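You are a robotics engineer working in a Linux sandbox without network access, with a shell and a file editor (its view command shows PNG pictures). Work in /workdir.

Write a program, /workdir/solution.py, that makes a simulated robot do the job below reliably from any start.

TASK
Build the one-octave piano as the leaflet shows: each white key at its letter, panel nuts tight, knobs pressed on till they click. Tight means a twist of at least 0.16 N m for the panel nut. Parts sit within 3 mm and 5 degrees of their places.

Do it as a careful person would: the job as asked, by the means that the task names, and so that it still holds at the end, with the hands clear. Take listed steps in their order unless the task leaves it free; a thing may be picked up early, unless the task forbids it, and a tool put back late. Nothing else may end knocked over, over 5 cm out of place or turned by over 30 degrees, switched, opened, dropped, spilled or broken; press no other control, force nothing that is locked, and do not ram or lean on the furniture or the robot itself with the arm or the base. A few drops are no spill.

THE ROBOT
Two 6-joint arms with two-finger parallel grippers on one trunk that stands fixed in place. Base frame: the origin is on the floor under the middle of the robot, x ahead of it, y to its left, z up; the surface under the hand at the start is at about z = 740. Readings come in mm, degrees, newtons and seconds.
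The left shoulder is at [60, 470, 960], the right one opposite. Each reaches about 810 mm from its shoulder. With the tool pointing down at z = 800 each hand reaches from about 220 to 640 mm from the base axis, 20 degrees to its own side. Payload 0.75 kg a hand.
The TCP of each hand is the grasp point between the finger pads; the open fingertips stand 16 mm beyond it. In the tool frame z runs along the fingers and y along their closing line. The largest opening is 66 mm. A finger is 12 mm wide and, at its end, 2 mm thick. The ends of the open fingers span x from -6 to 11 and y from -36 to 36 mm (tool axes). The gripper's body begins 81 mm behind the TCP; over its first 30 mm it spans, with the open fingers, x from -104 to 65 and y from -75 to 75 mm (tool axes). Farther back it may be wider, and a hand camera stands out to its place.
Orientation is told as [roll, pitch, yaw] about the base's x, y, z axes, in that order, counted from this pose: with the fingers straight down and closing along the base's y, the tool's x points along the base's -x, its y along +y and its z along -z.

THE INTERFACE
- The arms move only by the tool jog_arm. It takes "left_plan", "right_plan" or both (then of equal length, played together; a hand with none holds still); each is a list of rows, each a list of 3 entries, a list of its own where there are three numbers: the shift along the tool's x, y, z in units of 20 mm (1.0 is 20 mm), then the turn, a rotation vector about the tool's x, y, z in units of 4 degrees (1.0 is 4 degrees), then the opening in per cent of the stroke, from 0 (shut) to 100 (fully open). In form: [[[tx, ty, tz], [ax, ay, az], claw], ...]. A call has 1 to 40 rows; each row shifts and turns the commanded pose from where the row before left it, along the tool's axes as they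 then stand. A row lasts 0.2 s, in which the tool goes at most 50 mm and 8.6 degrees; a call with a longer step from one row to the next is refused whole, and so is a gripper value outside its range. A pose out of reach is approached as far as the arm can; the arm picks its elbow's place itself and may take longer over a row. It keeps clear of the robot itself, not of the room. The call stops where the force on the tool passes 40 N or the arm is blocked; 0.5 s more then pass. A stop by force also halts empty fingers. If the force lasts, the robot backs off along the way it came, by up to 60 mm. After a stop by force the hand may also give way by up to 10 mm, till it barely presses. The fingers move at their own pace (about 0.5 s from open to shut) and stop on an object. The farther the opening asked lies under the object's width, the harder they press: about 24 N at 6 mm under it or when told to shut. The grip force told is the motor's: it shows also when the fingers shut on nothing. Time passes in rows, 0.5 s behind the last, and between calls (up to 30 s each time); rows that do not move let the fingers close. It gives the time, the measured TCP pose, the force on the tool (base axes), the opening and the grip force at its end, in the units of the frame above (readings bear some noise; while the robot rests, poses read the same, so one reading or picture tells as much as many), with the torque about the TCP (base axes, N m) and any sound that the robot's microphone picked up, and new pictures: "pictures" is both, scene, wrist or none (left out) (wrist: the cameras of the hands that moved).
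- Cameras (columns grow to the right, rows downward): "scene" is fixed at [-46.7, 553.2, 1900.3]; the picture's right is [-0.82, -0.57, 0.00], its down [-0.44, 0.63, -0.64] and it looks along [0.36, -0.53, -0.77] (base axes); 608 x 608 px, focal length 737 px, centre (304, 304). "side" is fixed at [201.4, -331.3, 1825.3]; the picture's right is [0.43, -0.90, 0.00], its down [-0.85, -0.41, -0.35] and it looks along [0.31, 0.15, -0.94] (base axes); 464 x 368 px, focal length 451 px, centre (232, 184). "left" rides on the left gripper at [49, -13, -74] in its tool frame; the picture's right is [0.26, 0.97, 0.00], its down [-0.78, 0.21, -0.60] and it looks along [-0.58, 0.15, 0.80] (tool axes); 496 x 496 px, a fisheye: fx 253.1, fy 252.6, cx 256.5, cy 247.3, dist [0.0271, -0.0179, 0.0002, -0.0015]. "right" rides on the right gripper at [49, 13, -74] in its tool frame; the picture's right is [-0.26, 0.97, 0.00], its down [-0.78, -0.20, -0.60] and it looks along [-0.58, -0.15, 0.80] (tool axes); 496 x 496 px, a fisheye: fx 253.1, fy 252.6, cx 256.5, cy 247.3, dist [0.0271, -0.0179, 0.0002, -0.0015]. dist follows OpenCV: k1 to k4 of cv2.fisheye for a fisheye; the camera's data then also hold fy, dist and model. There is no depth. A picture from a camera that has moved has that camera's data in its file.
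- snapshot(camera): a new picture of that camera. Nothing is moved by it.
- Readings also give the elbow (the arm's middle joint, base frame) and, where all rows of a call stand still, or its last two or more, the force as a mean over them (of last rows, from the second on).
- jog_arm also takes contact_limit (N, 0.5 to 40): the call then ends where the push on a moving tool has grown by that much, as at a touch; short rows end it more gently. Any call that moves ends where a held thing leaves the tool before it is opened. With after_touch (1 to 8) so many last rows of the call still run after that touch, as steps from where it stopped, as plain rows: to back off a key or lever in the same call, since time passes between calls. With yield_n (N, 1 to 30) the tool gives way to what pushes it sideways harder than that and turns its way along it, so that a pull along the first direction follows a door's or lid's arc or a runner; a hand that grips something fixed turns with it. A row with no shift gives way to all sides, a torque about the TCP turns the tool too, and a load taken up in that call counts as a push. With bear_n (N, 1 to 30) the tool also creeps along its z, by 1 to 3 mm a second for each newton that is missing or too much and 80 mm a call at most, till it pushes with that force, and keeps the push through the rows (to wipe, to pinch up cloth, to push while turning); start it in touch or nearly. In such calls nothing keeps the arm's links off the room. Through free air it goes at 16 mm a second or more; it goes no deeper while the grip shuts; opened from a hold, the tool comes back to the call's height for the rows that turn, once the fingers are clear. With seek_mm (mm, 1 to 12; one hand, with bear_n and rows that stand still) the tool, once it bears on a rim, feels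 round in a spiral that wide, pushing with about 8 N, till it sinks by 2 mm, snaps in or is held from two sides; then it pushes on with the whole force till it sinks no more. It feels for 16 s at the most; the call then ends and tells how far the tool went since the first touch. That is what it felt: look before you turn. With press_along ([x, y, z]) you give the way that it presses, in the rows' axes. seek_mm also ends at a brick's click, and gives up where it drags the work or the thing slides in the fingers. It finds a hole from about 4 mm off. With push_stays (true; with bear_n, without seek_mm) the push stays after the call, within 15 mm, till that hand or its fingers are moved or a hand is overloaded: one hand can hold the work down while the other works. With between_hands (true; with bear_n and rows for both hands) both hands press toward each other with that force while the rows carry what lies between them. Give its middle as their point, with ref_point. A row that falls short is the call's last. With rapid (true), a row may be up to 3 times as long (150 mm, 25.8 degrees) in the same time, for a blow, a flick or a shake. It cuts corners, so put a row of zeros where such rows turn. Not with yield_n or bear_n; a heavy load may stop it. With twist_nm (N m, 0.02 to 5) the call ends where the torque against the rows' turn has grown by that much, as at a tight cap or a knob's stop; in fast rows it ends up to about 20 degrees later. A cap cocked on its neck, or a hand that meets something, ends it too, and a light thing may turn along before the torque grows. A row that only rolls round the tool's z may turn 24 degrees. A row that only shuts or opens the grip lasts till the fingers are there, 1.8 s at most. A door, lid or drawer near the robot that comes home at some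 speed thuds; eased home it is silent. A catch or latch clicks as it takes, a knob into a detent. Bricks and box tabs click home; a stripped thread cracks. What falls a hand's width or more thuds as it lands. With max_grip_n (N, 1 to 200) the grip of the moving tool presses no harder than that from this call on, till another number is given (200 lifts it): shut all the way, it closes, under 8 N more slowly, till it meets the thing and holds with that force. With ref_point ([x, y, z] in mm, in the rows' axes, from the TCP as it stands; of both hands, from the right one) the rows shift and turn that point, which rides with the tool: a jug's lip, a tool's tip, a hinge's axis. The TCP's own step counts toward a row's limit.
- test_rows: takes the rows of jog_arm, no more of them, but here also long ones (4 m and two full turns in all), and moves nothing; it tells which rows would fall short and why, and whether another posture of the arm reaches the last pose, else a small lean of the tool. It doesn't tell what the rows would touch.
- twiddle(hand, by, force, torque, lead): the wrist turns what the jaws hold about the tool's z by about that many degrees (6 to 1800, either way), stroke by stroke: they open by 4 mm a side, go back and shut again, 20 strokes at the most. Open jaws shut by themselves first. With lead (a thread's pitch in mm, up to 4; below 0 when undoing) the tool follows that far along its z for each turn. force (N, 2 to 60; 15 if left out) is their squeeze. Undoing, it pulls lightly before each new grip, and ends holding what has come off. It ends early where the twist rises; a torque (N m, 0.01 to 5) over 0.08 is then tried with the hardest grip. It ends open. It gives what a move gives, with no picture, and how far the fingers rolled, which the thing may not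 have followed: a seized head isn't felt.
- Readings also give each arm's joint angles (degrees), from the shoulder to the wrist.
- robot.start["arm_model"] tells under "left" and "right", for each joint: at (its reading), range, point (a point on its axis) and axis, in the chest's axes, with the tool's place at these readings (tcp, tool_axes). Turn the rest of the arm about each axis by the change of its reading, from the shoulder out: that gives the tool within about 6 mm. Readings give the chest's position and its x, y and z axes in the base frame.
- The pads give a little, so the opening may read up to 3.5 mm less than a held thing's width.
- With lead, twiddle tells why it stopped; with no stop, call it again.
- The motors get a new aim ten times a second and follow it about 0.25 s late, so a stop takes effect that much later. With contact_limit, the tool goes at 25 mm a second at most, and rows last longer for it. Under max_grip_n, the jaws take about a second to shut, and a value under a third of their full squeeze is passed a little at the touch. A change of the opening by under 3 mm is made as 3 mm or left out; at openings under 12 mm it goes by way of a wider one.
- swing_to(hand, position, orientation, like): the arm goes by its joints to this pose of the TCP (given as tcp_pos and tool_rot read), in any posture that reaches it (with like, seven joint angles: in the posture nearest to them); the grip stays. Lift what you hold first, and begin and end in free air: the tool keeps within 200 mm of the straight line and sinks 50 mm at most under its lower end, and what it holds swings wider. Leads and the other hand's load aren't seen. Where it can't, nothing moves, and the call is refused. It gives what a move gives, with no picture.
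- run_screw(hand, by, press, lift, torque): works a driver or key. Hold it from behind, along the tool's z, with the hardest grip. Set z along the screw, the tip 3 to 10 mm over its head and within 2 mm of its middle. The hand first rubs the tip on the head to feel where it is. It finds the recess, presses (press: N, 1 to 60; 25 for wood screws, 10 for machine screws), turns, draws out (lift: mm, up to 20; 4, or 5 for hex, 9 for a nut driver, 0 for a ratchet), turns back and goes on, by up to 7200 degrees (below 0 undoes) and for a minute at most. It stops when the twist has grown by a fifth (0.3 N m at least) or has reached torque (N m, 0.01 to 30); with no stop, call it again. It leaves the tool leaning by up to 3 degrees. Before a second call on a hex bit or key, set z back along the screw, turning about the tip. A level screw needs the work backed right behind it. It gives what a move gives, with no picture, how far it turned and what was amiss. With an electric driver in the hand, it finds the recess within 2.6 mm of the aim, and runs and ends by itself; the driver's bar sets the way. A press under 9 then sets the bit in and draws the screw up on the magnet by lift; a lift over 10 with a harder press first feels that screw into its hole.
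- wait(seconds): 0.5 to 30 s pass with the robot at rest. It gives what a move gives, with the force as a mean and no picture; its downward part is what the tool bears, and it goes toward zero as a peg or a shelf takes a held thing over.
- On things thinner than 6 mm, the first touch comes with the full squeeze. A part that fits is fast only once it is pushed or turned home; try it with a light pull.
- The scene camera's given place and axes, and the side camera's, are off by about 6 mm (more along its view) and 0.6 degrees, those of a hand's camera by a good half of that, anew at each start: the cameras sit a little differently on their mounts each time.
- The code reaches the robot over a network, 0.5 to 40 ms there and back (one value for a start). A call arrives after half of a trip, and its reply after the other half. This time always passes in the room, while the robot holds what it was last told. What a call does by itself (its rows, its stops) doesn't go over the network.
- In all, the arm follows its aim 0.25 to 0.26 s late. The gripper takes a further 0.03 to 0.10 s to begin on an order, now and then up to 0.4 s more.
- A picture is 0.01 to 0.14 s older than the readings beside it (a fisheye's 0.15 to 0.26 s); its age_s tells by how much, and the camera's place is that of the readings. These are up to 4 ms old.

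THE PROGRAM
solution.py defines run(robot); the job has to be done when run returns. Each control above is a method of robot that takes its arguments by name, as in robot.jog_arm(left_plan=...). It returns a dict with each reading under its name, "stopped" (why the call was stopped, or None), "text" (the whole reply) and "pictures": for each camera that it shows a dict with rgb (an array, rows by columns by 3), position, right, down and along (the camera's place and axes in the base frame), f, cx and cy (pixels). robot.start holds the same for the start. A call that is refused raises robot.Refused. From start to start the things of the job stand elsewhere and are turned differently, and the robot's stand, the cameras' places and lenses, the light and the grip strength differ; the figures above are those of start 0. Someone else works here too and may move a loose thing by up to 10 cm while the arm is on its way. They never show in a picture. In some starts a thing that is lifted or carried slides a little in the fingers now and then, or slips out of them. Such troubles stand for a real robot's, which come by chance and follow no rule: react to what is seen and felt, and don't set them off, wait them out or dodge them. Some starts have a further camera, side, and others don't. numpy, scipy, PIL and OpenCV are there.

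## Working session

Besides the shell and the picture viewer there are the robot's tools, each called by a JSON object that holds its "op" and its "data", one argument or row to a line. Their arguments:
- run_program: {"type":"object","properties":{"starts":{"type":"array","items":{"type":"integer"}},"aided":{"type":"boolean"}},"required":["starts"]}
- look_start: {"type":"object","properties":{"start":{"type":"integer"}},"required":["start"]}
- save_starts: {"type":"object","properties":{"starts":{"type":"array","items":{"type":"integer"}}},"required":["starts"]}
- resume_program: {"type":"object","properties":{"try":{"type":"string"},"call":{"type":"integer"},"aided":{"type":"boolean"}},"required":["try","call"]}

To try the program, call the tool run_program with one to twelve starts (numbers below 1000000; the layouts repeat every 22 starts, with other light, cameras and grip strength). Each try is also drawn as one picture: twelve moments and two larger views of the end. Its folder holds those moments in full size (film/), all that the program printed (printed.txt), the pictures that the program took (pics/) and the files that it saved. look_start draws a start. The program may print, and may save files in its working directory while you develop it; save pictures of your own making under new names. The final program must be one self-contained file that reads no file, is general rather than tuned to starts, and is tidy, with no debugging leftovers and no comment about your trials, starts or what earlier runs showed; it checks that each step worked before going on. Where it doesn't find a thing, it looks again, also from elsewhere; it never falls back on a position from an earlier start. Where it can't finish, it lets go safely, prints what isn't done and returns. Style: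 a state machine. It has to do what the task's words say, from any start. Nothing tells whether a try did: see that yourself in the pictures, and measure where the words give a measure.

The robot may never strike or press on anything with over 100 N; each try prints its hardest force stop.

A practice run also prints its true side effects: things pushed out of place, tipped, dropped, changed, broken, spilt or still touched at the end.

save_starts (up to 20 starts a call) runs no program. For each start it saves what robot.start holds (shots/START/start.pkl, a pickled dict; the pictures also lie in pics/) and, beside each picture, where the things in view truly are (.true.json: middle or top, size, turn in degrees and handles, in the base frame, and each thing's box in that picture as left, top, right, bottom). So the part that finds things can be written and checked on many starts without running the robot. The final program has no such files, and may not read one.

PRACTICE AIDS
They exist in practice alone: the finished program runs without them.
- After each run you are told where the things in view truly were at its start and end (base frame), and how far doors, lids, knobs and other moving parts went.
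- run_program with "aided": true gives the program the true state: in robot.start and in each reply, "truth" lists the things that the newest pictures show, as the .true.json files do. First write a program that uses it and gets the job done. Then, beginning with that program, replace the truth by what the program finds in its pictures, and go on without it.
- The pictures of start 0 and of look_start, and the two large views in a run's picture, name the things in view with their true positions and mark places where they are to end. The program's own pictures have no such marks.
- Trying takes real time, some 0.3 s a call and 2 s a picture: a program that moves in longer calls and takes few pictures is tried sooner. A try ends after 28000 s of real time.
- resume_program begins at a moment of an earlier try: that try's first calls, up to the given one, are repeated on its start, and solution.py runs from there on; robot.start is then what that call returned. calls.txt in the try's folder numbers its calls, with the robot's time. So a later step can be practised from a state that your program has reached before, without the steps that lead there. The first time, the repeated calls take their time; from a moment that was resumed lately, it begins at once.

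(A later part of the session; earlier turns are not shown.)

```bash
cd /workdir; ls; ls runs | tail -5; wc -l lib/*.py; cat tools/build.sh
```

```text
lib
old
pics
runs
shots
solution.py
src
start0
tmp
tools
026_start3
026_start4
026_start6
026_start7
026_start9
    90 lib/00_head.py
   139 lib/10_shapes.py
   130 lib/15_kit.py
   309 lib/20_vision.py
    34 lib/30_arm_model.py
   395 lib/40_world.py
   167 lib/50_arm.py
   296 lib/60_plan.py
   413 lib/70_job.py
  1973 total
#!/bin/bash
# build.sh [STOP expr] [resume state file]
cd /workdir
{ cat lib/*.py; cat src/dev.py; echo "STOP = lambda job: ${1:-False}"; echo "RESUME = '${2:+/workdir/$2}'"; [ -n "$3" ] && cat $3; } > solution.py
python -c "import ast;ast.parse(open('solution.py').read())"
```

```bash
cd /workdir; cat lib/70_job.py
```

```text
# ---------------------------------------------------------------- the job

State = enum.Enum('State', 'SURVEY CHOOSE FIND PULL PICK SET_DOWN FIT SCREW PRESS CHECK RECOVER FINISH')
PARK = dict(left=shift(300, 400, 950) @ DOWN, right=shift(330, -400, 950) @ DOWN)
VIEWPOINTS = dict(right=((380, -170), (490, -200), (540, -340), (560, -480), (370, -480), (290, -340), (280, -150)),
                  left=((380, 70), (490, 110), (590, 210), (450, 250), (310, 230), (280, 60)))
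ANCHORS = dict(right=(((550, -160), 10), ((550, -160), 50), ((450, -170), 0), ((560, -260), 30), ((500, -100), -30), ((380, -170), 0)),
               left=(((440, 20), -50), ((440, 20), -90), ((520, 100), -80), ((350, -20), -25), ((440, 20), -20), ((350, -20), -70)))
FINGERTIPS = TIP + [(-25, 0, 0), (25, 0, 0)]
NUDGED = np.array([0.7, 0.7, 0, 0, 0, 0.3])
HEAD_SWING, SIDESTEPS = 0.9, (0, 0, 0.6, -0.6, 1.1, -1.1)
STROKE, THREAD_PITCH, THREAD_LENGTH, TIGHT = 130.0, 1.0, 6.5, 0.2


class Job:
    """The state machine.  Each state is a method that does one step, checks it and names the next state."""

    def __init__(self, robot):
        self.world = World({side: inverse(side, Arm.reading(robot.start, side)) for side in SHOULDER})
        self.arms = {side: Arm(robot, self.world, side) for side in SHOULDER}
        self.planner = Planner(self.world)
        self.todo, self.fast, self.state = list(LEAFLET), set(), State.SURVEY
        self.arm = self.thing = self.leg = self.tug = self.seat = None
        self.count = Counter()

    def step(self):
        try:
            self.state = getattr(self, self.state.name.lower())()
        except Trouble as trouble:
            print(f'{self.todo[0].name if self.todo else "end"}: {trouble}')
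            self.trace('TROUBLE', trouble)
            self.state = State.RECOVER

    # ---- helpers

    @property
    def held(self):
        return self.thing if self.thing is not None and self.arm is not None and self.thing.parent is self.arm.hand else None

    def spent(self, what, limit):
        """Count one more attempt for the present part; True if that is one too many."""
        self.count[self.todo[0], what] += 1
        return self.count[self.todo[0], what] > limit

    def use(self, side):
        """Take this arm into use, with the other one out of its way."""
        if self.arm is not None and self.arm.side != side:
            self.travel(PARK[self.arm.side])
        self.arm = self.arms[side]
        return self.arm

    def travel(self, goal, picture=False):
        arm = self.arm
        way = self.planner.way(arm.side, goal, arm.opening if self.held is None else arm.gap, self.held)
        if not arm.aim_known or arm.rows_sent > 150:
            arm.move(way[0], step=10, free=False)
            arm.regain_aim()
        arm.move(*way, picture=picture)
        if not arm.aim_known:
            arm.regain_aim()
            arm.move(goal, picture=picture)

    def look(self, focus=None):
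        view = self.arm.view()
        view.hide_hand(self.arm.hand.mount, self.arm.gap)
        if self.held:
            self.world.loosen(self.held, 0.1 * SLIDING, inv(self.held.local) @ shift(*TIP))
        self.world.look(self.arm.hand, view, focus)
        return view, self.arm.hand.camera

    def viewpoint(self, side, place, yaw, height):
        return self.planner.within_reach(side, shift(*place, TABLE_Z + height) @ turn(2, yaw) @ DOWN)

    def look_from(self, side, place, yaw, height, focus=None):
        self.use(side).opening = Arm.FULL_GAP
        self.travel(self.viewpoint(side, place, yaw, height), picture=True)
        return self.look(focus)

    def look_over(self, thing, grip):
        """Look at a thing from above its grip; True if it is as planned."""
        arm, planned, part = self.arm, thing.pose, thing.part
        arm.opening = Arm.FULL_GAP
        self.travel(self.planner.hover(arm.side, planned @ grip.tool, arm.opening), picture=True)
        self.look(thing)
        return thing.found and thing.part is part and norm(apply(thing.pose, skin(part.shape)) - apply(planned, skin(part.shape))).max() < 12

    def come_down(self, thing, grip, opening):
        """Put the open fingers round a thing and shut them."""
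        arm, goal = self.arm, thing.pose @ grip.tool
        arm.opening, above = opening, arm.rocked(raised(goal, 25), -3)
        arm.move(frame(above[:3, :3], (*above[:2, 3], arm.pose[2, 3] - 4)), above, step=8)
        for tolerance in (1.5, 2.2, 3.0):
            for notches, height in ((-2, 15), (-1, 6), (0, 0)):
                arm.step_to(arm.rocked(raised(goal, height), notches))
            self.trace('down', arm.miss(goal) @ goal[:3, :3])
            if norm(arm.miss(goal, FINGERTIPS)).max() < tolerance:
                return self.shut(grip)
            arm.move(above, step=8, free=False)
        raise Trouble(f'the fingers did not get down round the {thing.part.name}')

    def shut(self, grip):
        self.arm.set_opening(0)
        if not grip.width - 4.5 < self.arm.gap < grip.span + 2.5:
            raise Trouble(f'the fingers shut to {self.arm.gap:.1f} mm')

    def let_go(self, parent, play):
        """Open the fingers a little and leave the held part where it is."""
        self.world.attach(self.held, parent)
        self.arm.set_opening(self.leg.grip.width + play)
        self.arm.move(raised(self.arm.pose, 14), step=4, free=False)

    def over_seat(self, height):
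        """The tool's pose that has the held part at this height over its seat, a white key's head swung clear of its neighbour."""
        thing, part = self.thing, self.thing.part
        swing = turn(2, HEAD_SWING * np.clip((height - 7) / 4, 0, 1) * (part.kind == 'white'))
        pose = self.world.case.pose @ raised(self.seat, height) @ shift(*part.sockets[0]) @ swing @ shift(*-part.sockets[0])
        return self.arm.rocked(pose @ inv(thing.local), min(0, (part.meets.max() - height) / 5), apply(thing.local, part.sockets.mean(0)))

    def socket_offsets(self):
        """How far each socket of the part is from its place, in the case's axes."""
        part = self.thing.part
        return apply(inv(self.world.case.pose @ part.seat) @ self.thing.pose, part.sockets) - part.sockets

    def ease_down(self, start, end):
        """Lower the held part in small steps and look; True if its sockets have come along."""
        heights = np.linspace(start, end, int((start - end) / 1.6) + 2)[1:]
        for height in heights:
            self.arm.follow([self.over_seat(height)], picture=height == heights[-1], free=False)
            self.trace(height)
        self.look(self.thing)
        self.trace('sockets', self.socket_offsets().ravel())
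        return (self.socket_offsets()[:, 2] < np.maximum(self.thing.part.meets - 2, end + 2)).all()

    def on_axis(self, height, sigma):
        """Note that the nut or knob is on its post, at about this height."""
        case = self.world.case
        self.world.put(self.thing, case.pose @ raised(self.thing.part.seat, height), (0.2, 0.2, sigma, 0.3, 0.3, 0), case)

    def coaxial(self, height, roll):
        """The tool's pose that has the fingers' ends on the post's axis, this high over the seat, at this angle of the last joint."""
        tool = self.world.case.pose @ raised(self.thing.part.seat, height + TIP[2]) @ DOWN
        return tool @ turn(2, roll - self.arm.hand.readings_for(tool)[5])

    def tighten(self):
        """Turn on slowly against the twist; give the twist that was read at least twice."""
        arm, twists = self.arm, [0.0, 0.0]
        while len(twists) < 7 and sorted(twists)[-2] < 1.2 * TIGHT:
            arm.roll_to(arm.hand.q[5] + 2.5, 1)
            twists.append(arm.torque)
        self.trace('twists', twists)
        return sorted(twists)[-2]

    def trace(self, *a):
        pass

    # ---- states

    def survey(self):
        """Learn where each camera sits and how each hand stands, and look over the table with both."""
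        world = self.world
        for arm in self.arms.values():
            arm.regain_aim()
        self.arms['left'].move(PARK['left'])
        for side, places in VIEWPOINTS.items():
            arm, views = self.use(side), []
            for place in places[::-1]:
                arm.move(self.viewpoint(side, place, 0, 190), step=30, picture=True)
                views.append(arm.view())
            arm.hand.mount = calibrate_mount(views, inv(forward(side, arm.hand.q)) @ views[-1].told, arm.gap)
            for place, yaw in ANCHORS[side]:
                self.look_from(side, place, yaw, 190)
                if arm.hand.anchored:
                    break
            else:
                return State.FINISH
            shots = [self.look_from(side, p, 0, 190) for p in (*np.add(place, np.outer((0.25, 0.6), np.subtract(places[0], place))), *places)]
            if side == 'right':
                world.find_wall(shots[4:])
        self.seek([CASE, *LEAFLET], [(-60, 150)])
        return State.CHOOSE

    def seek(self, parts, outlooks):
        """Look for these parts round where they were last seen, then all over the table; True once all are found."""
        def missing():
            return [t for t in map(self.world.thing, parts) if not t.found]

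        stops = []
        for thing, (yaw, height) in itertools.product([t for t in missing() if t.local is not None], outlooks):
            place = (thing.pose[:3, 3] - 55 * turn(2, yaw)[:3, 0])[:2]
            stops.append(('right' if norm(place - SHOULDER['right'][:2]) < 640 else 'left', place, yaw, height))
        sides = sorted(VIEWPOINTS, key=lambda side: side != self.arm.side)
        stops += [(side, place, *outlook) for outlook in outlooks for side in sides for place in VIEWPOINTS[side]]
        for stop in stops:
            if missing():
                self.look_from(*stop)
        return not missing()

    def find(self):
        """Search for the case or the next part."""
        return State.CHOOSE if self.seek([CASE, self.todo[0]], [(0, 140), (-60, 150), (60, 170)]) else State.FINISH

    def choose(self):
        """Decide what the next part needs: a search, a nearer case or a pick."""
        if not self.todo or self.spent('choice', 25):
            return State.FINISH
        part, world = self.todo[0], self.world
        self.thing = self.planner.handiest(part)
        if not (world.case.found and self.thing.found):
            return State.FIND
        world.note_fixtures()
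        stretch = self.planner.stretch(world.case.pose[None], self.todo if part is PANEL else [part])[0]
        if stretch > EASY_REACH + (50 if part is BOARD else 12) and self.thing.parent is None and not self.spent('pull', 6):
            self.tug = self.planner.pull(self.todo)
            if self.tug:
                return State.PULL
        self.leg = self.planner.leg(self.thing)
        return State.PICK if self.leg else State.FINISH

    def pull(self):
        """Draw the case toward the right arm by one of its walls."""
        arm, case = self.use('right'), self.world.case
        grip, opening, poses = self.tug
        planned = case.pose
        if not self.look_over(case, grip):
            return State.CHOOSE
        self.come_down(case, grip, opening)
        start, tip = case.pose, apply(arm.pose, TIP)
        arm.move(*[start @ inv(planned) @ T @ grip.tool for T in poses[:12]], step=7, free=False)
        arm.follow([frame((start @ inv(planned) @ poses[:12][-1] @ grip.tool)[:3, :3], arm.pose[:3, 3])], free=False)
        moved = (apply(arm.pose, TIP) - tip) * (1, 1, 0)
        arm.set_opening(opening)
        self.world.put(case, self.planner.slide(start, apply(grip.tool, TIP)[:2], yaw_of(frame(np.outer(moved, (1, 0, 0)))), norm(moved) / 28)[-1],
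                       (5, 5, 0.05, 0.02, 0.02, 3))
        arm.move(raised(arm.pose, 20), step=6, free=False)
        self.look_from('right', case.pose[:2, 3] - (30, 20), 0, 130, case)
        return State.CHOOSE

    def pick(self):
        """Take the part."""
        arm, thing, grip = self.use(self.leg.side), self.thing, self.leg.grip
        if not self.look_over(thing, grip):
            return State.CHOOSE
        if self.leg.spot is None and not thing.recognised and not self.spent('reading', 3):
            self.look_from(arm.side, apply(thing.pose, (0, -30, 0))[:2], 40 * self.count[thing.part, 'reading'] - 80, 80, thing)
            return State.CHOOSE
        self.come_down(thing, grip, self.leg.opening)
        askew = grip.span != grip.width
        seen = untwist(inv(arm.pose @ shift(*TIP)) @ thing.pose @ grip.tool @ shift(*TIP)) * (1, 0, 1, 0, 1, 0)
        self.world.put(thing, arm.pose @ shift(*TIP) @ twist(seen) @ shift(*-TIP) @ inv(grip.held), np.zeros(6), arm.hand)
        self.world.loosen(thing, GRIPPED * (5 if askew else 1), grip.held @ shift(*TIP))
        arm.move(raised(arm.pose, 10), step=4, free=False)
        return State.FIT if self.leg.spot is None else State.SET_DOWN

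    def set_down(self):
        """Lay the held part on a free spot of the table."""
        arm, thing, spot = self.arm, self.thing, self.leg.spot
        self.travel(raised(spot, 32) @ inv(thing.local), picture=True)
        self.look(thing)
        for notches, height in ((-2.5, 20), (-1.5, 11), (-0.5, 4), (0, -0.5)):
            arm.step_to(arm.rocked(raised(spot, height) @ inv(thing.local), notches), free=height > 0)
        self.let_go(None, 9)
        self.world.put(thing, on_table(*thing.pose[:2, 3], yaw_of(thing.pose)), (1.5, 1.5, 0.05, 0.02, 0.02, 1.5))
        return State.CHOOSE

    def fit(self):
        """Line the held part up over its pins by sight and lower it onto them."""
        arm, thing, world = self.arm, self.thing, self.world
        part, meet = thing.part, thing.part.meets.max()
        seat = self.seat = self.planner.fitting(thing, self.leg.grip)[0]
        self.travel(self.over_seat(meet + 18), picture=True)
        planned = world.case.pose
        self.look(thing)
        arm.clicks = 0
        for sidestep in SIDESTEPS:
            if not world.case.found or norm(untwist(inv(planned) @ world.case.pose)) > 12:
                raise Trouble('the case is not where it was')
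            if tilt_of(inv(self.leg.grip.held) @ inv(thing.local)) > (6 if thing.shape.round else 12):
                raise Trouble('it has slid in the fingers')
            self.seat = shift(sidestep) @ seat
            for height in (12, 7, 2, -2):
                arm.step_to(self.over_seat(meet + height), picture=height == 7, free=height > 0)
                self.trace(meet + height)
                if height == 7:
                    self.look(thing)
            world.loosen(world.case, NUDGED)
            if self.ease_down(meet - 2, meet - 5):
                if thing.shape.round:
                    return State.SCREW if part.kind == 'nut' else State.PRESS
                if self.ease_down(meet - 5, min(self.planner.fitting(thing, self.leg.grip)[1], meet - 6)):
                    self.let_go(world.case, RELEASE)
                    world.put(thing, world.case.pose @ part.seat, (0.6, 0.6, 0.6, 0.4, 0.6, 0.5), world.case)
                    return State.CHECK
            arm.move(self.over_seat(meet + 17), step=4, picture=True, free=False)
            world.loosen(world.case, NUDGED)
            self.look(thing)
        raise Trouble('it does not go onto its pins')

    def screw(self):
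        """Run the nut down its stud by one stroke of the wrist, and tighten it when the twist rises."""
        arm, nut = self.arm, self.thing
        if self.spent('stroke', 30):
            return State.FINISH
        if not self.held:
            arm.roll_to(-STROKE, 22, picture=True)
            self.look(nut)
            goal = self.coaxial(self.socket_offsets()[0, 2] + 4, -STROKE)
            self.trace('nut', self.socket_offsets()[0], 'miss', arm.miss(goal, (0, 0, 16)) @ goal[:3, :3])
            if norm(self.socket_offsets()[0, :2]) > 3:
                raise Trouble('it is not on its stud')
            if norm(arm.miss(goal, (0, 0, 16))) > 1.3:
                for notches, height in ((-2, 9), (-1, 5), (0, 0)):
                    arm.step_to(arm.rocked(raised(goal, height), notches), free=height > 0)
                self.trace('   centred', arm.miss(goal, (0, 0, 16)) @ goal[:3, :3])
            self.shut(self.leg.grip)
        height, start = self.socket_offsets()[0, 2], arm.hand.q[5]
        self.on_axis(height, 0.6)
        if height > THREAD_LENGTH - 1.2:
            arm.push(arm.pose, 7)
        if not arm.roll_to(STROKE, 8, THREAD_PITCH, twist_nm=0.14) and arm.gap > self.leg.grip.width - 4.5:
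            if self.tighten() > TIGHT or (height < 1.5 and self.spent('tightening', 2)):
                self.fast.add(nut.part)
        self.on_axis(max(0, height - THREAD_PITCH * (arm.hand.q[5] - start) / 360), 0.6)
        self.world.loosen(self.world.case, NUDGED)
        arm.push(arm.pose, 0)
        arm.set_opening(self.leg.grip.width + 10)
        return State.CHECK if nut.part in self.fast else State.SCREW

    def press(self):
        """Push the knob down its shaft till it clicks: as it is held, or else with the fingertips on its top."""
        arm, knob = self.arm, self.thing
        height = self.socket_offsets()[0, 2]
        if not self.held:
            arm.opening = 0
            top = self.coaxial(height + knob.shape.hi[2], arm.hand.q[5]) @ shift(-TIP[0])
            self.travel(arm.rocked(raised(top, 22), -3))
            for notches, above in ((-2, 13), (-1, 5), (0, 0)):
                arm.step_to(arm.rocked(raised(top, above), notches), free=above > 0)
        home = raised(arm.pose, -height)
        for force in range(6, 37, 3):
            if arm.clicks or arm.thrust > 34 or not arm.push(home, force):
                break
            self.trace('push', force, arm.reply['right_contact_force'], arm.miss(home))
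        if arm.clicks:
            self.fast.add(knob.part)
        arm.push(arm.pose, 0)
        if self.held:
            self.let_go(self.world.case, 9)
        self.on_axis(0, 1.5)
        return State.CHECK

    def check(self):
        """See from above that the part is in its seat; go on with it if it is not, or not fast."""
        arm, thing, world = self.arm, self.thing, self.world
        part, hand = thing.part, arm.pose
        arm.move(raised(hand, 14), step=7, free=False)
        arm.opening = Arm.FULL_GAP
        arm.move(self.planner.hover(arm.side, frame(hand[:3, :3], (thing.pose @ self.leg.grip.held)[:3, 3]), arm.opening), picture=True)
        world.loosen(world.case, NUDGED)
        self.look(thing)
        off = self.socket_offsets()
        self.trace('seated', untwist(inv(part.seat) @ thing.local), '%.2f/%d' % (thing.agreement, thing.edges))
        if thing.shape.round and norm(off[0, :2]) < 3 and off[0, 2] < part.meets[0] - 2:
            if part.kind == 'nut' and (part not in self.fast or off[0, 2] > 2):
                self.fast.discard(part)
                grip = self.planner.turning_grip(thing)
                if self.look_over(thing, grip):
                    self.come_down(thing, grip, grip.width + 10)
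                    world.attach(thing, arm.hand)
                    return State.SCREW
                return State.FINISH if self.spent('nut look', 5) else State.CHECK
            if part not in self.fast:
                return State.FINISH if self.spent('press', 3) else State.PRESS
        elif norm(off).max() > 2.8 or tilt_of(thing.local) > 4:
            return State.CHOOSE
        self.todo.pop(0)
        return State.CHOOSE

    def recover(self):
        """Get the hand free and see what has become of the part."""
        arm, thing, world = self.arm, self.thing, self.world
        if self.spent('recovery', 8):
            return State.FINISH
        world.loosen(world.case, 3 * NUDGED)
        if self.held and arm.gap < self.leg.grip.width - 4.5:
            world.lose(thing)
        if not self.held:
            arm.set_opening(max(arm.opening, arm.gap + 5))
        arm.move(raised(arm.pose, 25), step=5, picture=True, free=False)
        self.look(self.held)
        if self.held:
            self.leg = self.planner.lay_aside(thing, self.leg)
            return State.SET_DOWN if self.leg.spot is not None else State.FINISH
        return State.CHECK if thing is not None and thing.parent is world.case else State.CHOOSE

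    def finish(self):
        """Let go of what is still held, and take the hands away."""
        try:
            if self.held and self.leg.spot is not None:
                self.set_down()
            elif self.held:
                self.let_go(self.world.case, RELEASE)
            for side in sorted(PARK, key=lambda side: side != self.arm.side):
                self.use(side)
                self.travel(PARK[side])
        except Trouble as trouble:
            print(trouble)
        print('Not done: ' + ', '.join(part.name for part in self.todo) if self.todo else 'The piano is built.')


def run(robot):
    job = Job(robot)
    while job.state:
        job.step()
```

```bash
cd /workdir; cat lib/00_head.py lib/15_kit.py lib/50_arm.py
```

```text
"""Build the one-octave piano with two soft arms, steered by the hand cameras.

The program knows the shapes of the kit.  It finds them in the pictures of the hands, keeps
their poses and the errors of the arms in one Kalman filter, and closes every grasp and every
fit by looking again.  Lengths are mm and angles degrees; poses are 4 x 4 matrices.
"""
import enum
import functools
import itertools
import math
import re
from collections import Counter, namedtuple

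import cv2
import numpy as np
from numpy.lib.stride_tricks import sliding_window_view
from scipy.linalg import block_diag
from scipy.ndimage import gaussian_filter1d, uniform_filter1d
from scipy.optimize import least_squares, linear_sum_assignment
from scipy.spatial.transform import Rotation

TABLE_Z = 740.0


# ---------------------------------------------------------------- poses

def frame(R=None, p=(0, 0, 0)):
    T = np.eye(4)
    if R is not None:
        T[:3, :3] = R
    T[:3, 3] = p
    return T


def shift(x=0.0, y=0.0, z=0.0):
    return frame(None, (x, y, z))


def turn(axis, angle):
    c, s = math.cos(math.radians(angle)), math.sin(math.radians(angle))
    i, j = (axis + 1) % 3, (axis + 2) % 3
    T = np.eye(4)
    T[i, i], T[i, j], T[j, i], T[j, j] = c, -s, s, c
    return T


def inv(T):
    return frame(T[:3, :3].T, -T[:3, :3].T @ T[:3, 3])


def apply(T, X):
    return np.asarray(X) @ T[:3, :3].T + T[:3, 3]


def twist(v):
    """The pose of a shift and a rotation vector."""
    return frame(cv2.Rodrigues(np.radians(np.array(v[3:], float)))[0], v[:3])


def untwist(T):
    return np.concatenate([T[:3, 3], Rotation.from_matrix(T[:3, :3]).as_rotvec(degrees=True)])


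def adjoint(T):
    """Turns a small twist of the frame T into the same motion of the frame that T is given in."""
    R, A = T[:3, :3], np.zeros((6, 6))
    A[:3, :3] = A[3:, 3:] = R
    A[:3, 3:] = np.radians(np.cross(T[:3, 3], R.T).T)
    return A


def on_table(x, y, yaw, z=0.0):
    return shift(x, y, TABLE_Z + z) @ turn(2, yaw)


def yaw_of(T):
    return math.degrees(math.atan2(T[1, 0], T[0, 0]))


def tilt_of(T):
    return math.degrees(math.acos(np.clip(T[2, 2], -1, 1)))


def norm(v, axis=-1):
    return np.linalg.norm(v, axis=axis)


DOWN = turn(1, 180)


# ---------------------------------------------------------------- the kit
# Every part has its origin in the middle of its underside, x toward the high notes and y toward the rear.

def arc(x, y, a, b, start, stop, n):
    return [(x + a * math.cos(t), y + b * math.sin(t)) for t in np.radians(np.linspace(start, stop, n + 1))]


def segments(paths, x=0.0, y=0.0, scale=1.0):
    return [(x + scale * a[0], y + scale * a[1], x + scale * b[0], y + scale * b[1])
            for path in paths for a, b in zip(path, path[1:])]


GLYPHS = dict(C=[arc(0.2, 0, 5.1, 5.7, 35, 325, 10)],
              D=[[(-4.6, 5.7), (-4.6, -5.7), *arc(-0.5, 0, 5.6, 5.7, -90, 90, 6), (-4.6, 5.7)]],
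              E=[[(5.2, 5.7), (-4.4, 5.7), (-4.4, -5.7), (5.2, -5.7)], [(-4.4, 0), (3.9, 0)]],
              F=[[(5, 5.7), (-3.4, 5.7), (-3.4, -5.7)], [(-3.4, -0.7), (4.8, -0.7)]],
              G=[[*arc(0.1, 0, 5.3, 5.7, 38, 315, 10), (5, -3.6), (5, -0.6), (0.8, -0.6)]],
              A=[[(-5.1, -5.8), (-0.7, 5.7), (0.7, 5.7), (5.1, -5.8)], [(-3.5, -2.3), (3.5, -2.3)]],
              B=[[(-4.7, 5.7), (-4.7, -5.7), *arc(1.7, -2.7, 3.3, 3, -90, 90, 4), (-4.7, 0.3)],
                 [*arc(1.4, 3, 3, 2.7, -90, 90, 4), (-4.7, 5.7)]])
LETTERS = 'CDEFGABC'
LETTER_X = 23.6 * (np.arange(8) - 3.5)
PIN_X = np.r_[-94.4 + 14.16 * (np.arange(5) + 0.5), -23.6 + 94.4 / 7 * (np.arange(7) + 0.5), 77.88]
WHITE_PINS, BLACK_PINS = (0, 2, 4, 5, 7, 9, 11, 12), (1, 3, 6, 8, 10)
SHAFT_X = dict(red=-50.1, yellow=0.0, green=50.1)
FLOOR_Z, RAIL_Z, DECK_Z, POST_Z = 12.0, 21.5, 47.0, 66.0
KEY_HEIGHT, PANEL_HEIGHT = 12.5, 8.0
SHAFT_Y, STUD_X, STUD_Y, KEY_Z = 67.9, 107.0, 52.0, 20.35
KEY_PINS = ((45.3, 34.0), (-5.7, 28.5))


def case_shape():
    boxes = [(-118, 118, -82, 82, 3, FLOOR_Z, 'navy'), (-97, 97, -82, -77.8, FLOOR_Z, 18.1, 'navy'),
             (-97, 97, 76, 82, FLOOR_Z, DECK_Z, 'navy'), (-97, 97, 37.8, 52.9, FLOOR_Z, RAIL_Z, 'felt')]
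    posts = []
    for side, x in ((-1, (-118, -97)), (1, (97, 118))):
        boxes += [(*x, -82, 21.8, FLOOR_Z, 27.9, 'wood'), (*x, 21.8, 82, FLOOR_Z, DECK_Z, 'wood')]
        posts += [(side * STUD_X, STUD_Y, 2.5, DECK_Z, POST_Z, 'steel'), (side * 70, -44.3, 2.4, FLOOR_Z, 18.2, 'white')]
    for x in SHAFT_X.values():
        boxes.append((x - 6.4, x + 6.4, SHAFT_Y - 6.4, SHAFT_Y + 6.4, FLOOR_Z, 41, 'pot'))
        posts.append((x, SHAFT_Y, 2.95, 41, POST_Z, 'shaft'))
    letters = [(segments(GLYPHS[c], x, -62.2, 0.975), 2.8, FLOOR_Z, 'white') for c, x in zip(LETTERS, LETTER_X)]
    return Shape(boxes, posts, letters)


def white_shape(i):
    x, h = PIN_X[WHITE_PINS[i]] - LETTER_X[i], KEY_HEIGHT
    half = 6.5 if i < 3 else 6.3
    body = [(-11.3, 11.3, -64, -24.9, 0, h, 'ivory'), (x - half, x + half, -24.9, 64.4, 0, h, 'ivory')]
    if i == 7:
        body = [(-11.3, 11.3, -64, 64.4, 0, h, 'ivory')]
    return Shape(body + [(x - 5.3, x + 5.3, 38.2, 51.2, h, 25.3, 'lead'), (x - 2.5, x + 2.5, 54.3, 59.3, h, h + 0.02, 'socket')],
                 [], [(segments(GLYPHS[LETTERS[i]], 0, -51, 0.93), 1.7, h, 'ink')])


def black_shape():
    return Shape([(-5.85, 5.85, -44, 44, 0, KEY_HEIGHT, 'black'), (-5.35, 5.35, -43, 5.7, KEY_HEIGHT, 22.2, 'black'),
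                  (-5.3, 5.3, 18.2, 31.2, KEY_HEIGHT, 25.3, 'lead')])


def board_shape():
    return Shape([(-94, 94, -19.5, 19.5, 0, 1.5, 'pcb'), (-92.5, 92.5, 2.7, 15.1, 1.5, 9.5, 'rubber')],
                 [(x, -11.4, 2.85, 1.5, 1.52, 'table') for x in (-70, 70)])


def panel_shape():
    h = PANEL_HEIGHT
    holes = [(x, -1, 3.5, h, h + 0.02, 'hole') for x in (-STUD_X, STUD_X)]
    holes += [(x, 15, 3.75, h, h + 0.02, 'hole') for x in SHAFT_X.values()]
    rings = [(segments([arc(x, 15, 11.25, 11.25, 0, 360, 20)]), 2.5, h, paint) for paint, x in SHAFT_X.items()]
    return Shape([(-118, 118, -29, 29, 0, h, 'navy')], holes, rings)


def nut_shape():
    return Shape([], [(0, 0, 11.4, 2.9, 13.35, 'brass'), (0, 0, 3.3, 13.35, 13.37, 'socket'), (0, 0, 6, 0, 2.9, 'brass')], pitch=2)


def knob_shape(paint):
    return Shape([], [(0, 0, 9.35, 0, 14.6, paint), (0, 0, 8.1, 14.6, 16.6, paint)], pitch=2, shade=[0.85] * 6)


class Part:
    """A piece of the kit, its seat in the case, and its sockets: each with how high above the seat it meets its pin."""

    def __init__(self, name, kind, shape, seat=None, sockets=()):
        self.name, self.kind, self.shape, self.seat = name, kind, shape, seat
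        self.sockets, self.meets = np.reshape(sockets, (-1, 3)) * (1, 1, 0), np.reshape(sockets, (-1, 3))[:, 2]


def key(name, kind, shape, x, y, pin_x):
    return Part(name, kind, shape, shift(x, y, KEY_Z), [(pin_x - x, pin_y - y, top - KEY_Z) for pin_y, top in KEY_PINS])


def cap(name, kind, shape, x, y):
    return Part(name, kind, shape, shift(x, y, DECK_Z + PANEL_HEIGHT), [(0, 0, POST_Z - DECK_Z - PANEL_HEIGHT)])


WHITE_NAMES = ('key C', 'key D', 'key E', 'key F', 'key G', 'key A', 'key B', 'wide key C')
CASE = Part('case', 'case', case_shape())
BOARD = Part('contact board', 'board', board_shape(), shift(0, -32.9, 10.8), [(x, -11.4, 7.4) for x in (-70, 70)])
WHITES = [key(name, 'white', white_shape(i), LETTER_X[i], -11.5, PIN_X[WHITE_PINS[i]]) for i, name in enumerate(WHITE_NAMES)]
BLACKS = [key(f'black key {n}', 'black', black_shape(), PIN_X[i], 8.5, PIN_X[i]) for n, i in enumerate(BLACK_PINS, 1)]
PANEL = Part('top panel', 'panel', panel_shape(), shift(0, 53, DECK_Z), [(x, -1, POST_Z - DECK_Z) for x in (-STUD_X, STUD_X)])
NUTS = [cap(f'{name} nut', 'nut', nut_shape(), x, STUD_Y) for name, x in (('left', -STUD_X), ('right', STUD_X))]
KNOBS = [cap(f'{paint} knob', paint, knob_shape(paint), x, SHAFT_Y) for paint, x in SHAFT_X.items()]
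LEAFLET = [BOARD, *WHITES, *BLACKS, PANEL, *NUTS, *KNOBS]
BATTEN_HEIGHT = 14.0
BATTENS = Shape([(x - 6, x + 6, -25, 25, -BATTEN_HEIGHT, 0, 'wood') for x in (-75, 75)] + [(-69, 69, -8, 8, -BATTEN_HEIGHT, -9, 'wood')])
PINS = Shape([], [(x, y, 1.7, FLOOR_Z, top, 'steel') for x in PIN_X for y, top in KEY_PINS])
WALL = Shape([(-500, 500, -200, 0, 0, 500, 'white')], pitch=500)
LEAFLET_STAND = Shape([(0.45 * z, 250, -270, 270, z, z + 40, 'white') for z in range(40, 280, 40)], pitch=500)


@functools.cache
def assembled(parts):
    """The case with these parts in their seats, as one shape."""
    boxes, posts, strokes = (list(solids) for solids in CASE.shape.recipe)
    for part in parts:
        x, y, z = part.seat[:3, 3]
        boxes += [(*np.add(b[:6], (x, x, y, y, z, z)), b[6]) for b in part.shape.recipe[0]]
        posts += [(*np.add(p[:5], (x, y, 0, z, z)), p[5]) for p in part.shape.recipe[1]]
        strokes += [(np.add(s[0], (x, y, x, y)), s[1], s[2] + z, s[3]) for s in part.shape.recipe[2]]
    return Shape(boxes, posts, strokes)


def tail_x(part):
    """How far the tail of a white key lies beside its middle."""
    return part.shape.boxes[-1, 0].mean() if part.kind == 'white' else 0.0


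# ---------------------------------------------------------------- moving an arm

TIP = np.array([3.7, 0.0, 16.0])


class Trouble(Exception):
    """A step did not work."""


def line(side, start, end, step):
    """Poses on the straight way between two tool poses, rolling the way round that the wrist can."""
    lean = Rotation.align_vectors([end[:3, 2]], [start[:3, 2]])[0].as_rotvec(degrees=True)
    change, roll = inverse(side, end) - inverse(side, start), yaw_of(inv(twist(np.r_[0, 0, 0, lean]) @ start) @ end)
    roll += 360 * round((change[5] - change[0] - roll) / 360)
    n = int(max(norm(end[:3, 3] - start[:3, 3]) / step, math.hypot(roll, norm(lean)) / min(5.0, step / 3))) + 1
    return [frame((twist(np.r_[0, 0, 0, u * lean]) @ start @ turn(2, u * roll))[:3, :3], start[:3, 3] + u * (end[:3, 3] - start[:3, 3]))
            for u in np.arange(1, n + 1) / n]


def angles_of(T):
    return Rotation.from_matrix((T @ DOWN)[:3, :3]).as_euler('xyz', degrees=True)


def pose_from(position, angles):
    return frame(Rotation.from_euler('xyz', angles, degrees=True).as_matrix(), position) @ DOWN


def on_grid(T):
    """A pose as coarse as the robot keeps its command."""
    return pose_from(T[:3, 3].round(1), angles_of(T).round(2))


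class Arm:
    """Drives one soft arm to true poses.  It aims beyond each joint's sag and friction, and learns both."""
    FULL_GAP = 66.0
    ROCK = np.array([0.6, 0.7, 0.0])
    STIFFNESS = 3750.0
    SAG, SAG_RANGE = np.array([0.0, -1.2, -0.45, 0.0, 0.0, 0.0]), np.array([0.12, 0.5, 0.35, 0.25, 0.3, 0.25])
    FRICTION = np.array([0.15, 0.88, 0.43, 0.1, 0.1, 0.1])

    def __init__(self, robot, world, side):
        self.robot, self.world, self.side, self.hand = robot, world, side, world.hands[side]
        self.sag, self.friction = self.SAG, self.FRICTION
        self.opening, self.reply, self.doubt, self.clicks = self.FULL_GAP, robot.start, 1.0, 0
        self.aim, self.aim_known, self.rows_sent = self.reading(robot.start, side), False, 0

    @staticmethod
    def reading(reply, side):
        return pose_from(reply[side + '_tcp_pos'], reply[side + '_tool_rot'])

    @property
    def pose(self):
        return self.hand.pose

    @property
    def gap(self):
        return self.reply[self.side + '_finger_gap']

    @property
    def thrust(self):
        return self.reply[self.side + '_contact_force'][2]

    @property
    def torque(self):
        return self.reply[self.side + '_ft_torque'][2]

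    def call(self, control, **arguments):
        try:
            self.reply = getattr(self.robot, control)(**arguments)
        except self.robot.Refused as refusal:
            raise Trouble(f'the robot refused a move ({refusal})') from refusal
        self.clicks += bool(re.search('heard:.*(snap|click)', self.reply['text']))
        self.world.moved(self.hand, inverse(self.side, self.reading(self.reply, self.side)))
        return self.reply

    def regain_aim(self):
        """Command a pose outright, where the hand stands; this also clears what rounding has added up."""
        self.aim, self.aim_known, self.rows_sent = on_grid(forward(self.side, self.hand.q + self.sag)), True, 0
        self.call('swing_to', hand=self.side, position=self.aim[:3, 3].tolist(), orientation=angles_of(self.aim).tolist(),
                  like=list(self.reply[self.side + '_joint angles']))

    def row(self, step=np.zeros(6)):
        step = np.r_[step[:3].round(1), step[3:].round(2)]
        self.aim, self.rows_sent = on_grid(self.aim @ twist(step)), self.rows_sent + step.any()
        return [(step[:3] / 20).tolist(), (step[3:] / 4).tolist(), 100 * float(min(self.opening / self.FULL_GAP, 1))]

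    def send(self, aims, rest, picture=False, **options):
        """Play commanded poses as rows, and some rows of rest; True if they all ran."""
        rows = []
        for aim in aims:
            step = untwist(inv(self.aim) @ aim)
            for left in range(int(max(norm(step[:3]) / 48, norm(step[3:]) / 8.3)) + 1, 0, -1):
                rows.append(self.row(untwist(inv(self.aim) @ aim) / left))
        return self.play(rows + [self.row()] * rest, picture, **options)

    def play(self, rows, picture=False, **options):
        while rows:
            batch, rows = rows[:40], rows[40:]
            self.call('jog_arm', **{self.side + '_plan': batch}, pictures='wrist' if picture and not rows else 'none', **options)
            if self.reply['stopped']:
                self.aim, self.aim_known = on_grid(self.reading(self.reply, self.side)), False
                return False
        return True

    def roll_to(self, angle, pace, sink=0.0, picture=False, **options):
        """Turn the last joint alone, by so many degrees a row, sinking by so many mm a turn; True if it got there."""
        by = angle - self.hand.q[5]
        n = int(abs(by) / pace) + 1
        rows = [self.row(np.array([0, 0, sink / 360, 0, 0, 1]) * by / n) for _ in range(n)]
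        return self.play(rows + [self.row()] * picture, picture, **options)

    def follow(self, poses, picture=False, free=True):
        """Lead the tool through true poses.  In free air, where it comes to rest teaches sag and friction."""
        q = np.vstack([self.hand.q, self.hand.readings_for(np.array(poses))])
        way = np.clip((q[1:] - q[np.maximum(np.arange(len(poses)) - 1, 0)]) / 0.04, -1, 1)
        aims = [forward(self.side, v) for v in q[1:] + self.sag + way * self.friction]
        if not self.send(aims, 2 if picture else 1, picture):
            raise Trouble(f'the {self.side} arm was stopped ({self.reply["stopped"]})')
        self.doubt = min(self.doubt + 0.15 + np.abs(q[-1] - q[0])[:3].sum() / 20, 1.5)
        self.aim_known &= bool(q[:, 2].min() > 18 and not (free and np.abs(q[-1] - self.hand.q).max() > 2.2))
        if free:
            steady = np.abs(q[-1] - q[max(len(q) - 3, 0)])[:3].min() > 0.1 and len(poses) < 4
            gain = self.doubt / (self.doubt + 1) if steady else 0.25
            short = gain * np.clip(q[-1] - self.hand.q, -0.6, 0.6) * (np.abs(way[-1]) > 0.9)
            self.doubt *= 1 - gain * steady
            self.sag = np.clip(self.sag + 0.7 * short, self.SAG - self.SAG_RANGE, self.SAG + self.SAG_RANGE)
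            self.friction = np.clip(self.friction + 0.3 * short * way[-1], 0.6 * self.FRICTION, 1.45 * self.FRICTION)

    def move(self, *goals, step=20.0, picture=False, free=True):
        """Go straight from goal to goal, slowing down before the last."""
        poses = [self.pose]
        for goal in goals:
            poses += line(self.side, poses[-1], goal, step)
        last = untwist(inv(poses[-1]) @ poses[-2])
        if norm(last[:3]) > 5 or norm(last[3:]) > 1.5:
            poses[-1:-1] = [poses[-1] @ twist(u * last) for u in (0.35, 0.08)]
        self.follow(poses[1:], picture, free)

    def rocked(self, pose, notches, point=TIP):
        """A pose tipped about a point of the tool.  One notch more at each step keeps every joint turning, so that none sticks."""
        pivot = apply(pose, point)
        return shift(*pivot) @ twist(np.r_[0, 0, 0, turn(2, self.hand.q[0])[:3, :3] @ self.ROCK * notches]) @ shift(*-pivot) @ pose

    def step_to(self, goal, picture=False, free=True):
        """A short, exact move."""
        self.follow([self.pose @ twist(0.55 * untwist(inv(self.pose) @ goal)), goal], picture, free)

    def push(self, pose, force):
        """Bear straight down on what the tool meets at this pose, by aiming each joint beyond it."""
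        q = self.hand.readings_for(pose)
        levers = np.degrees((pose[:3, :3] @ jacobian(self.side, q)[:3])[2])
        return self.send([forward(self.side, q + self.sag - levers * force / self.STIFFNESS)], 3)

    def miss(self, goal, points=TIP):
        """How far these points of the tool lie from where the goal has them."""
        return apply(self.pose, points) - apply(goal, points)

    def set_opening(self, opening, picture=False):
        self.opening = opening
        self.send([], 6, picture)

    def view(self):
        """The newest picture of this hand."""
        pictures = self.reply['pictures'] if self.side in self.reply['pictures'] else self.robot.snapshot(camera=self.side)['pictures']
        return View(pictures[self.side])
```

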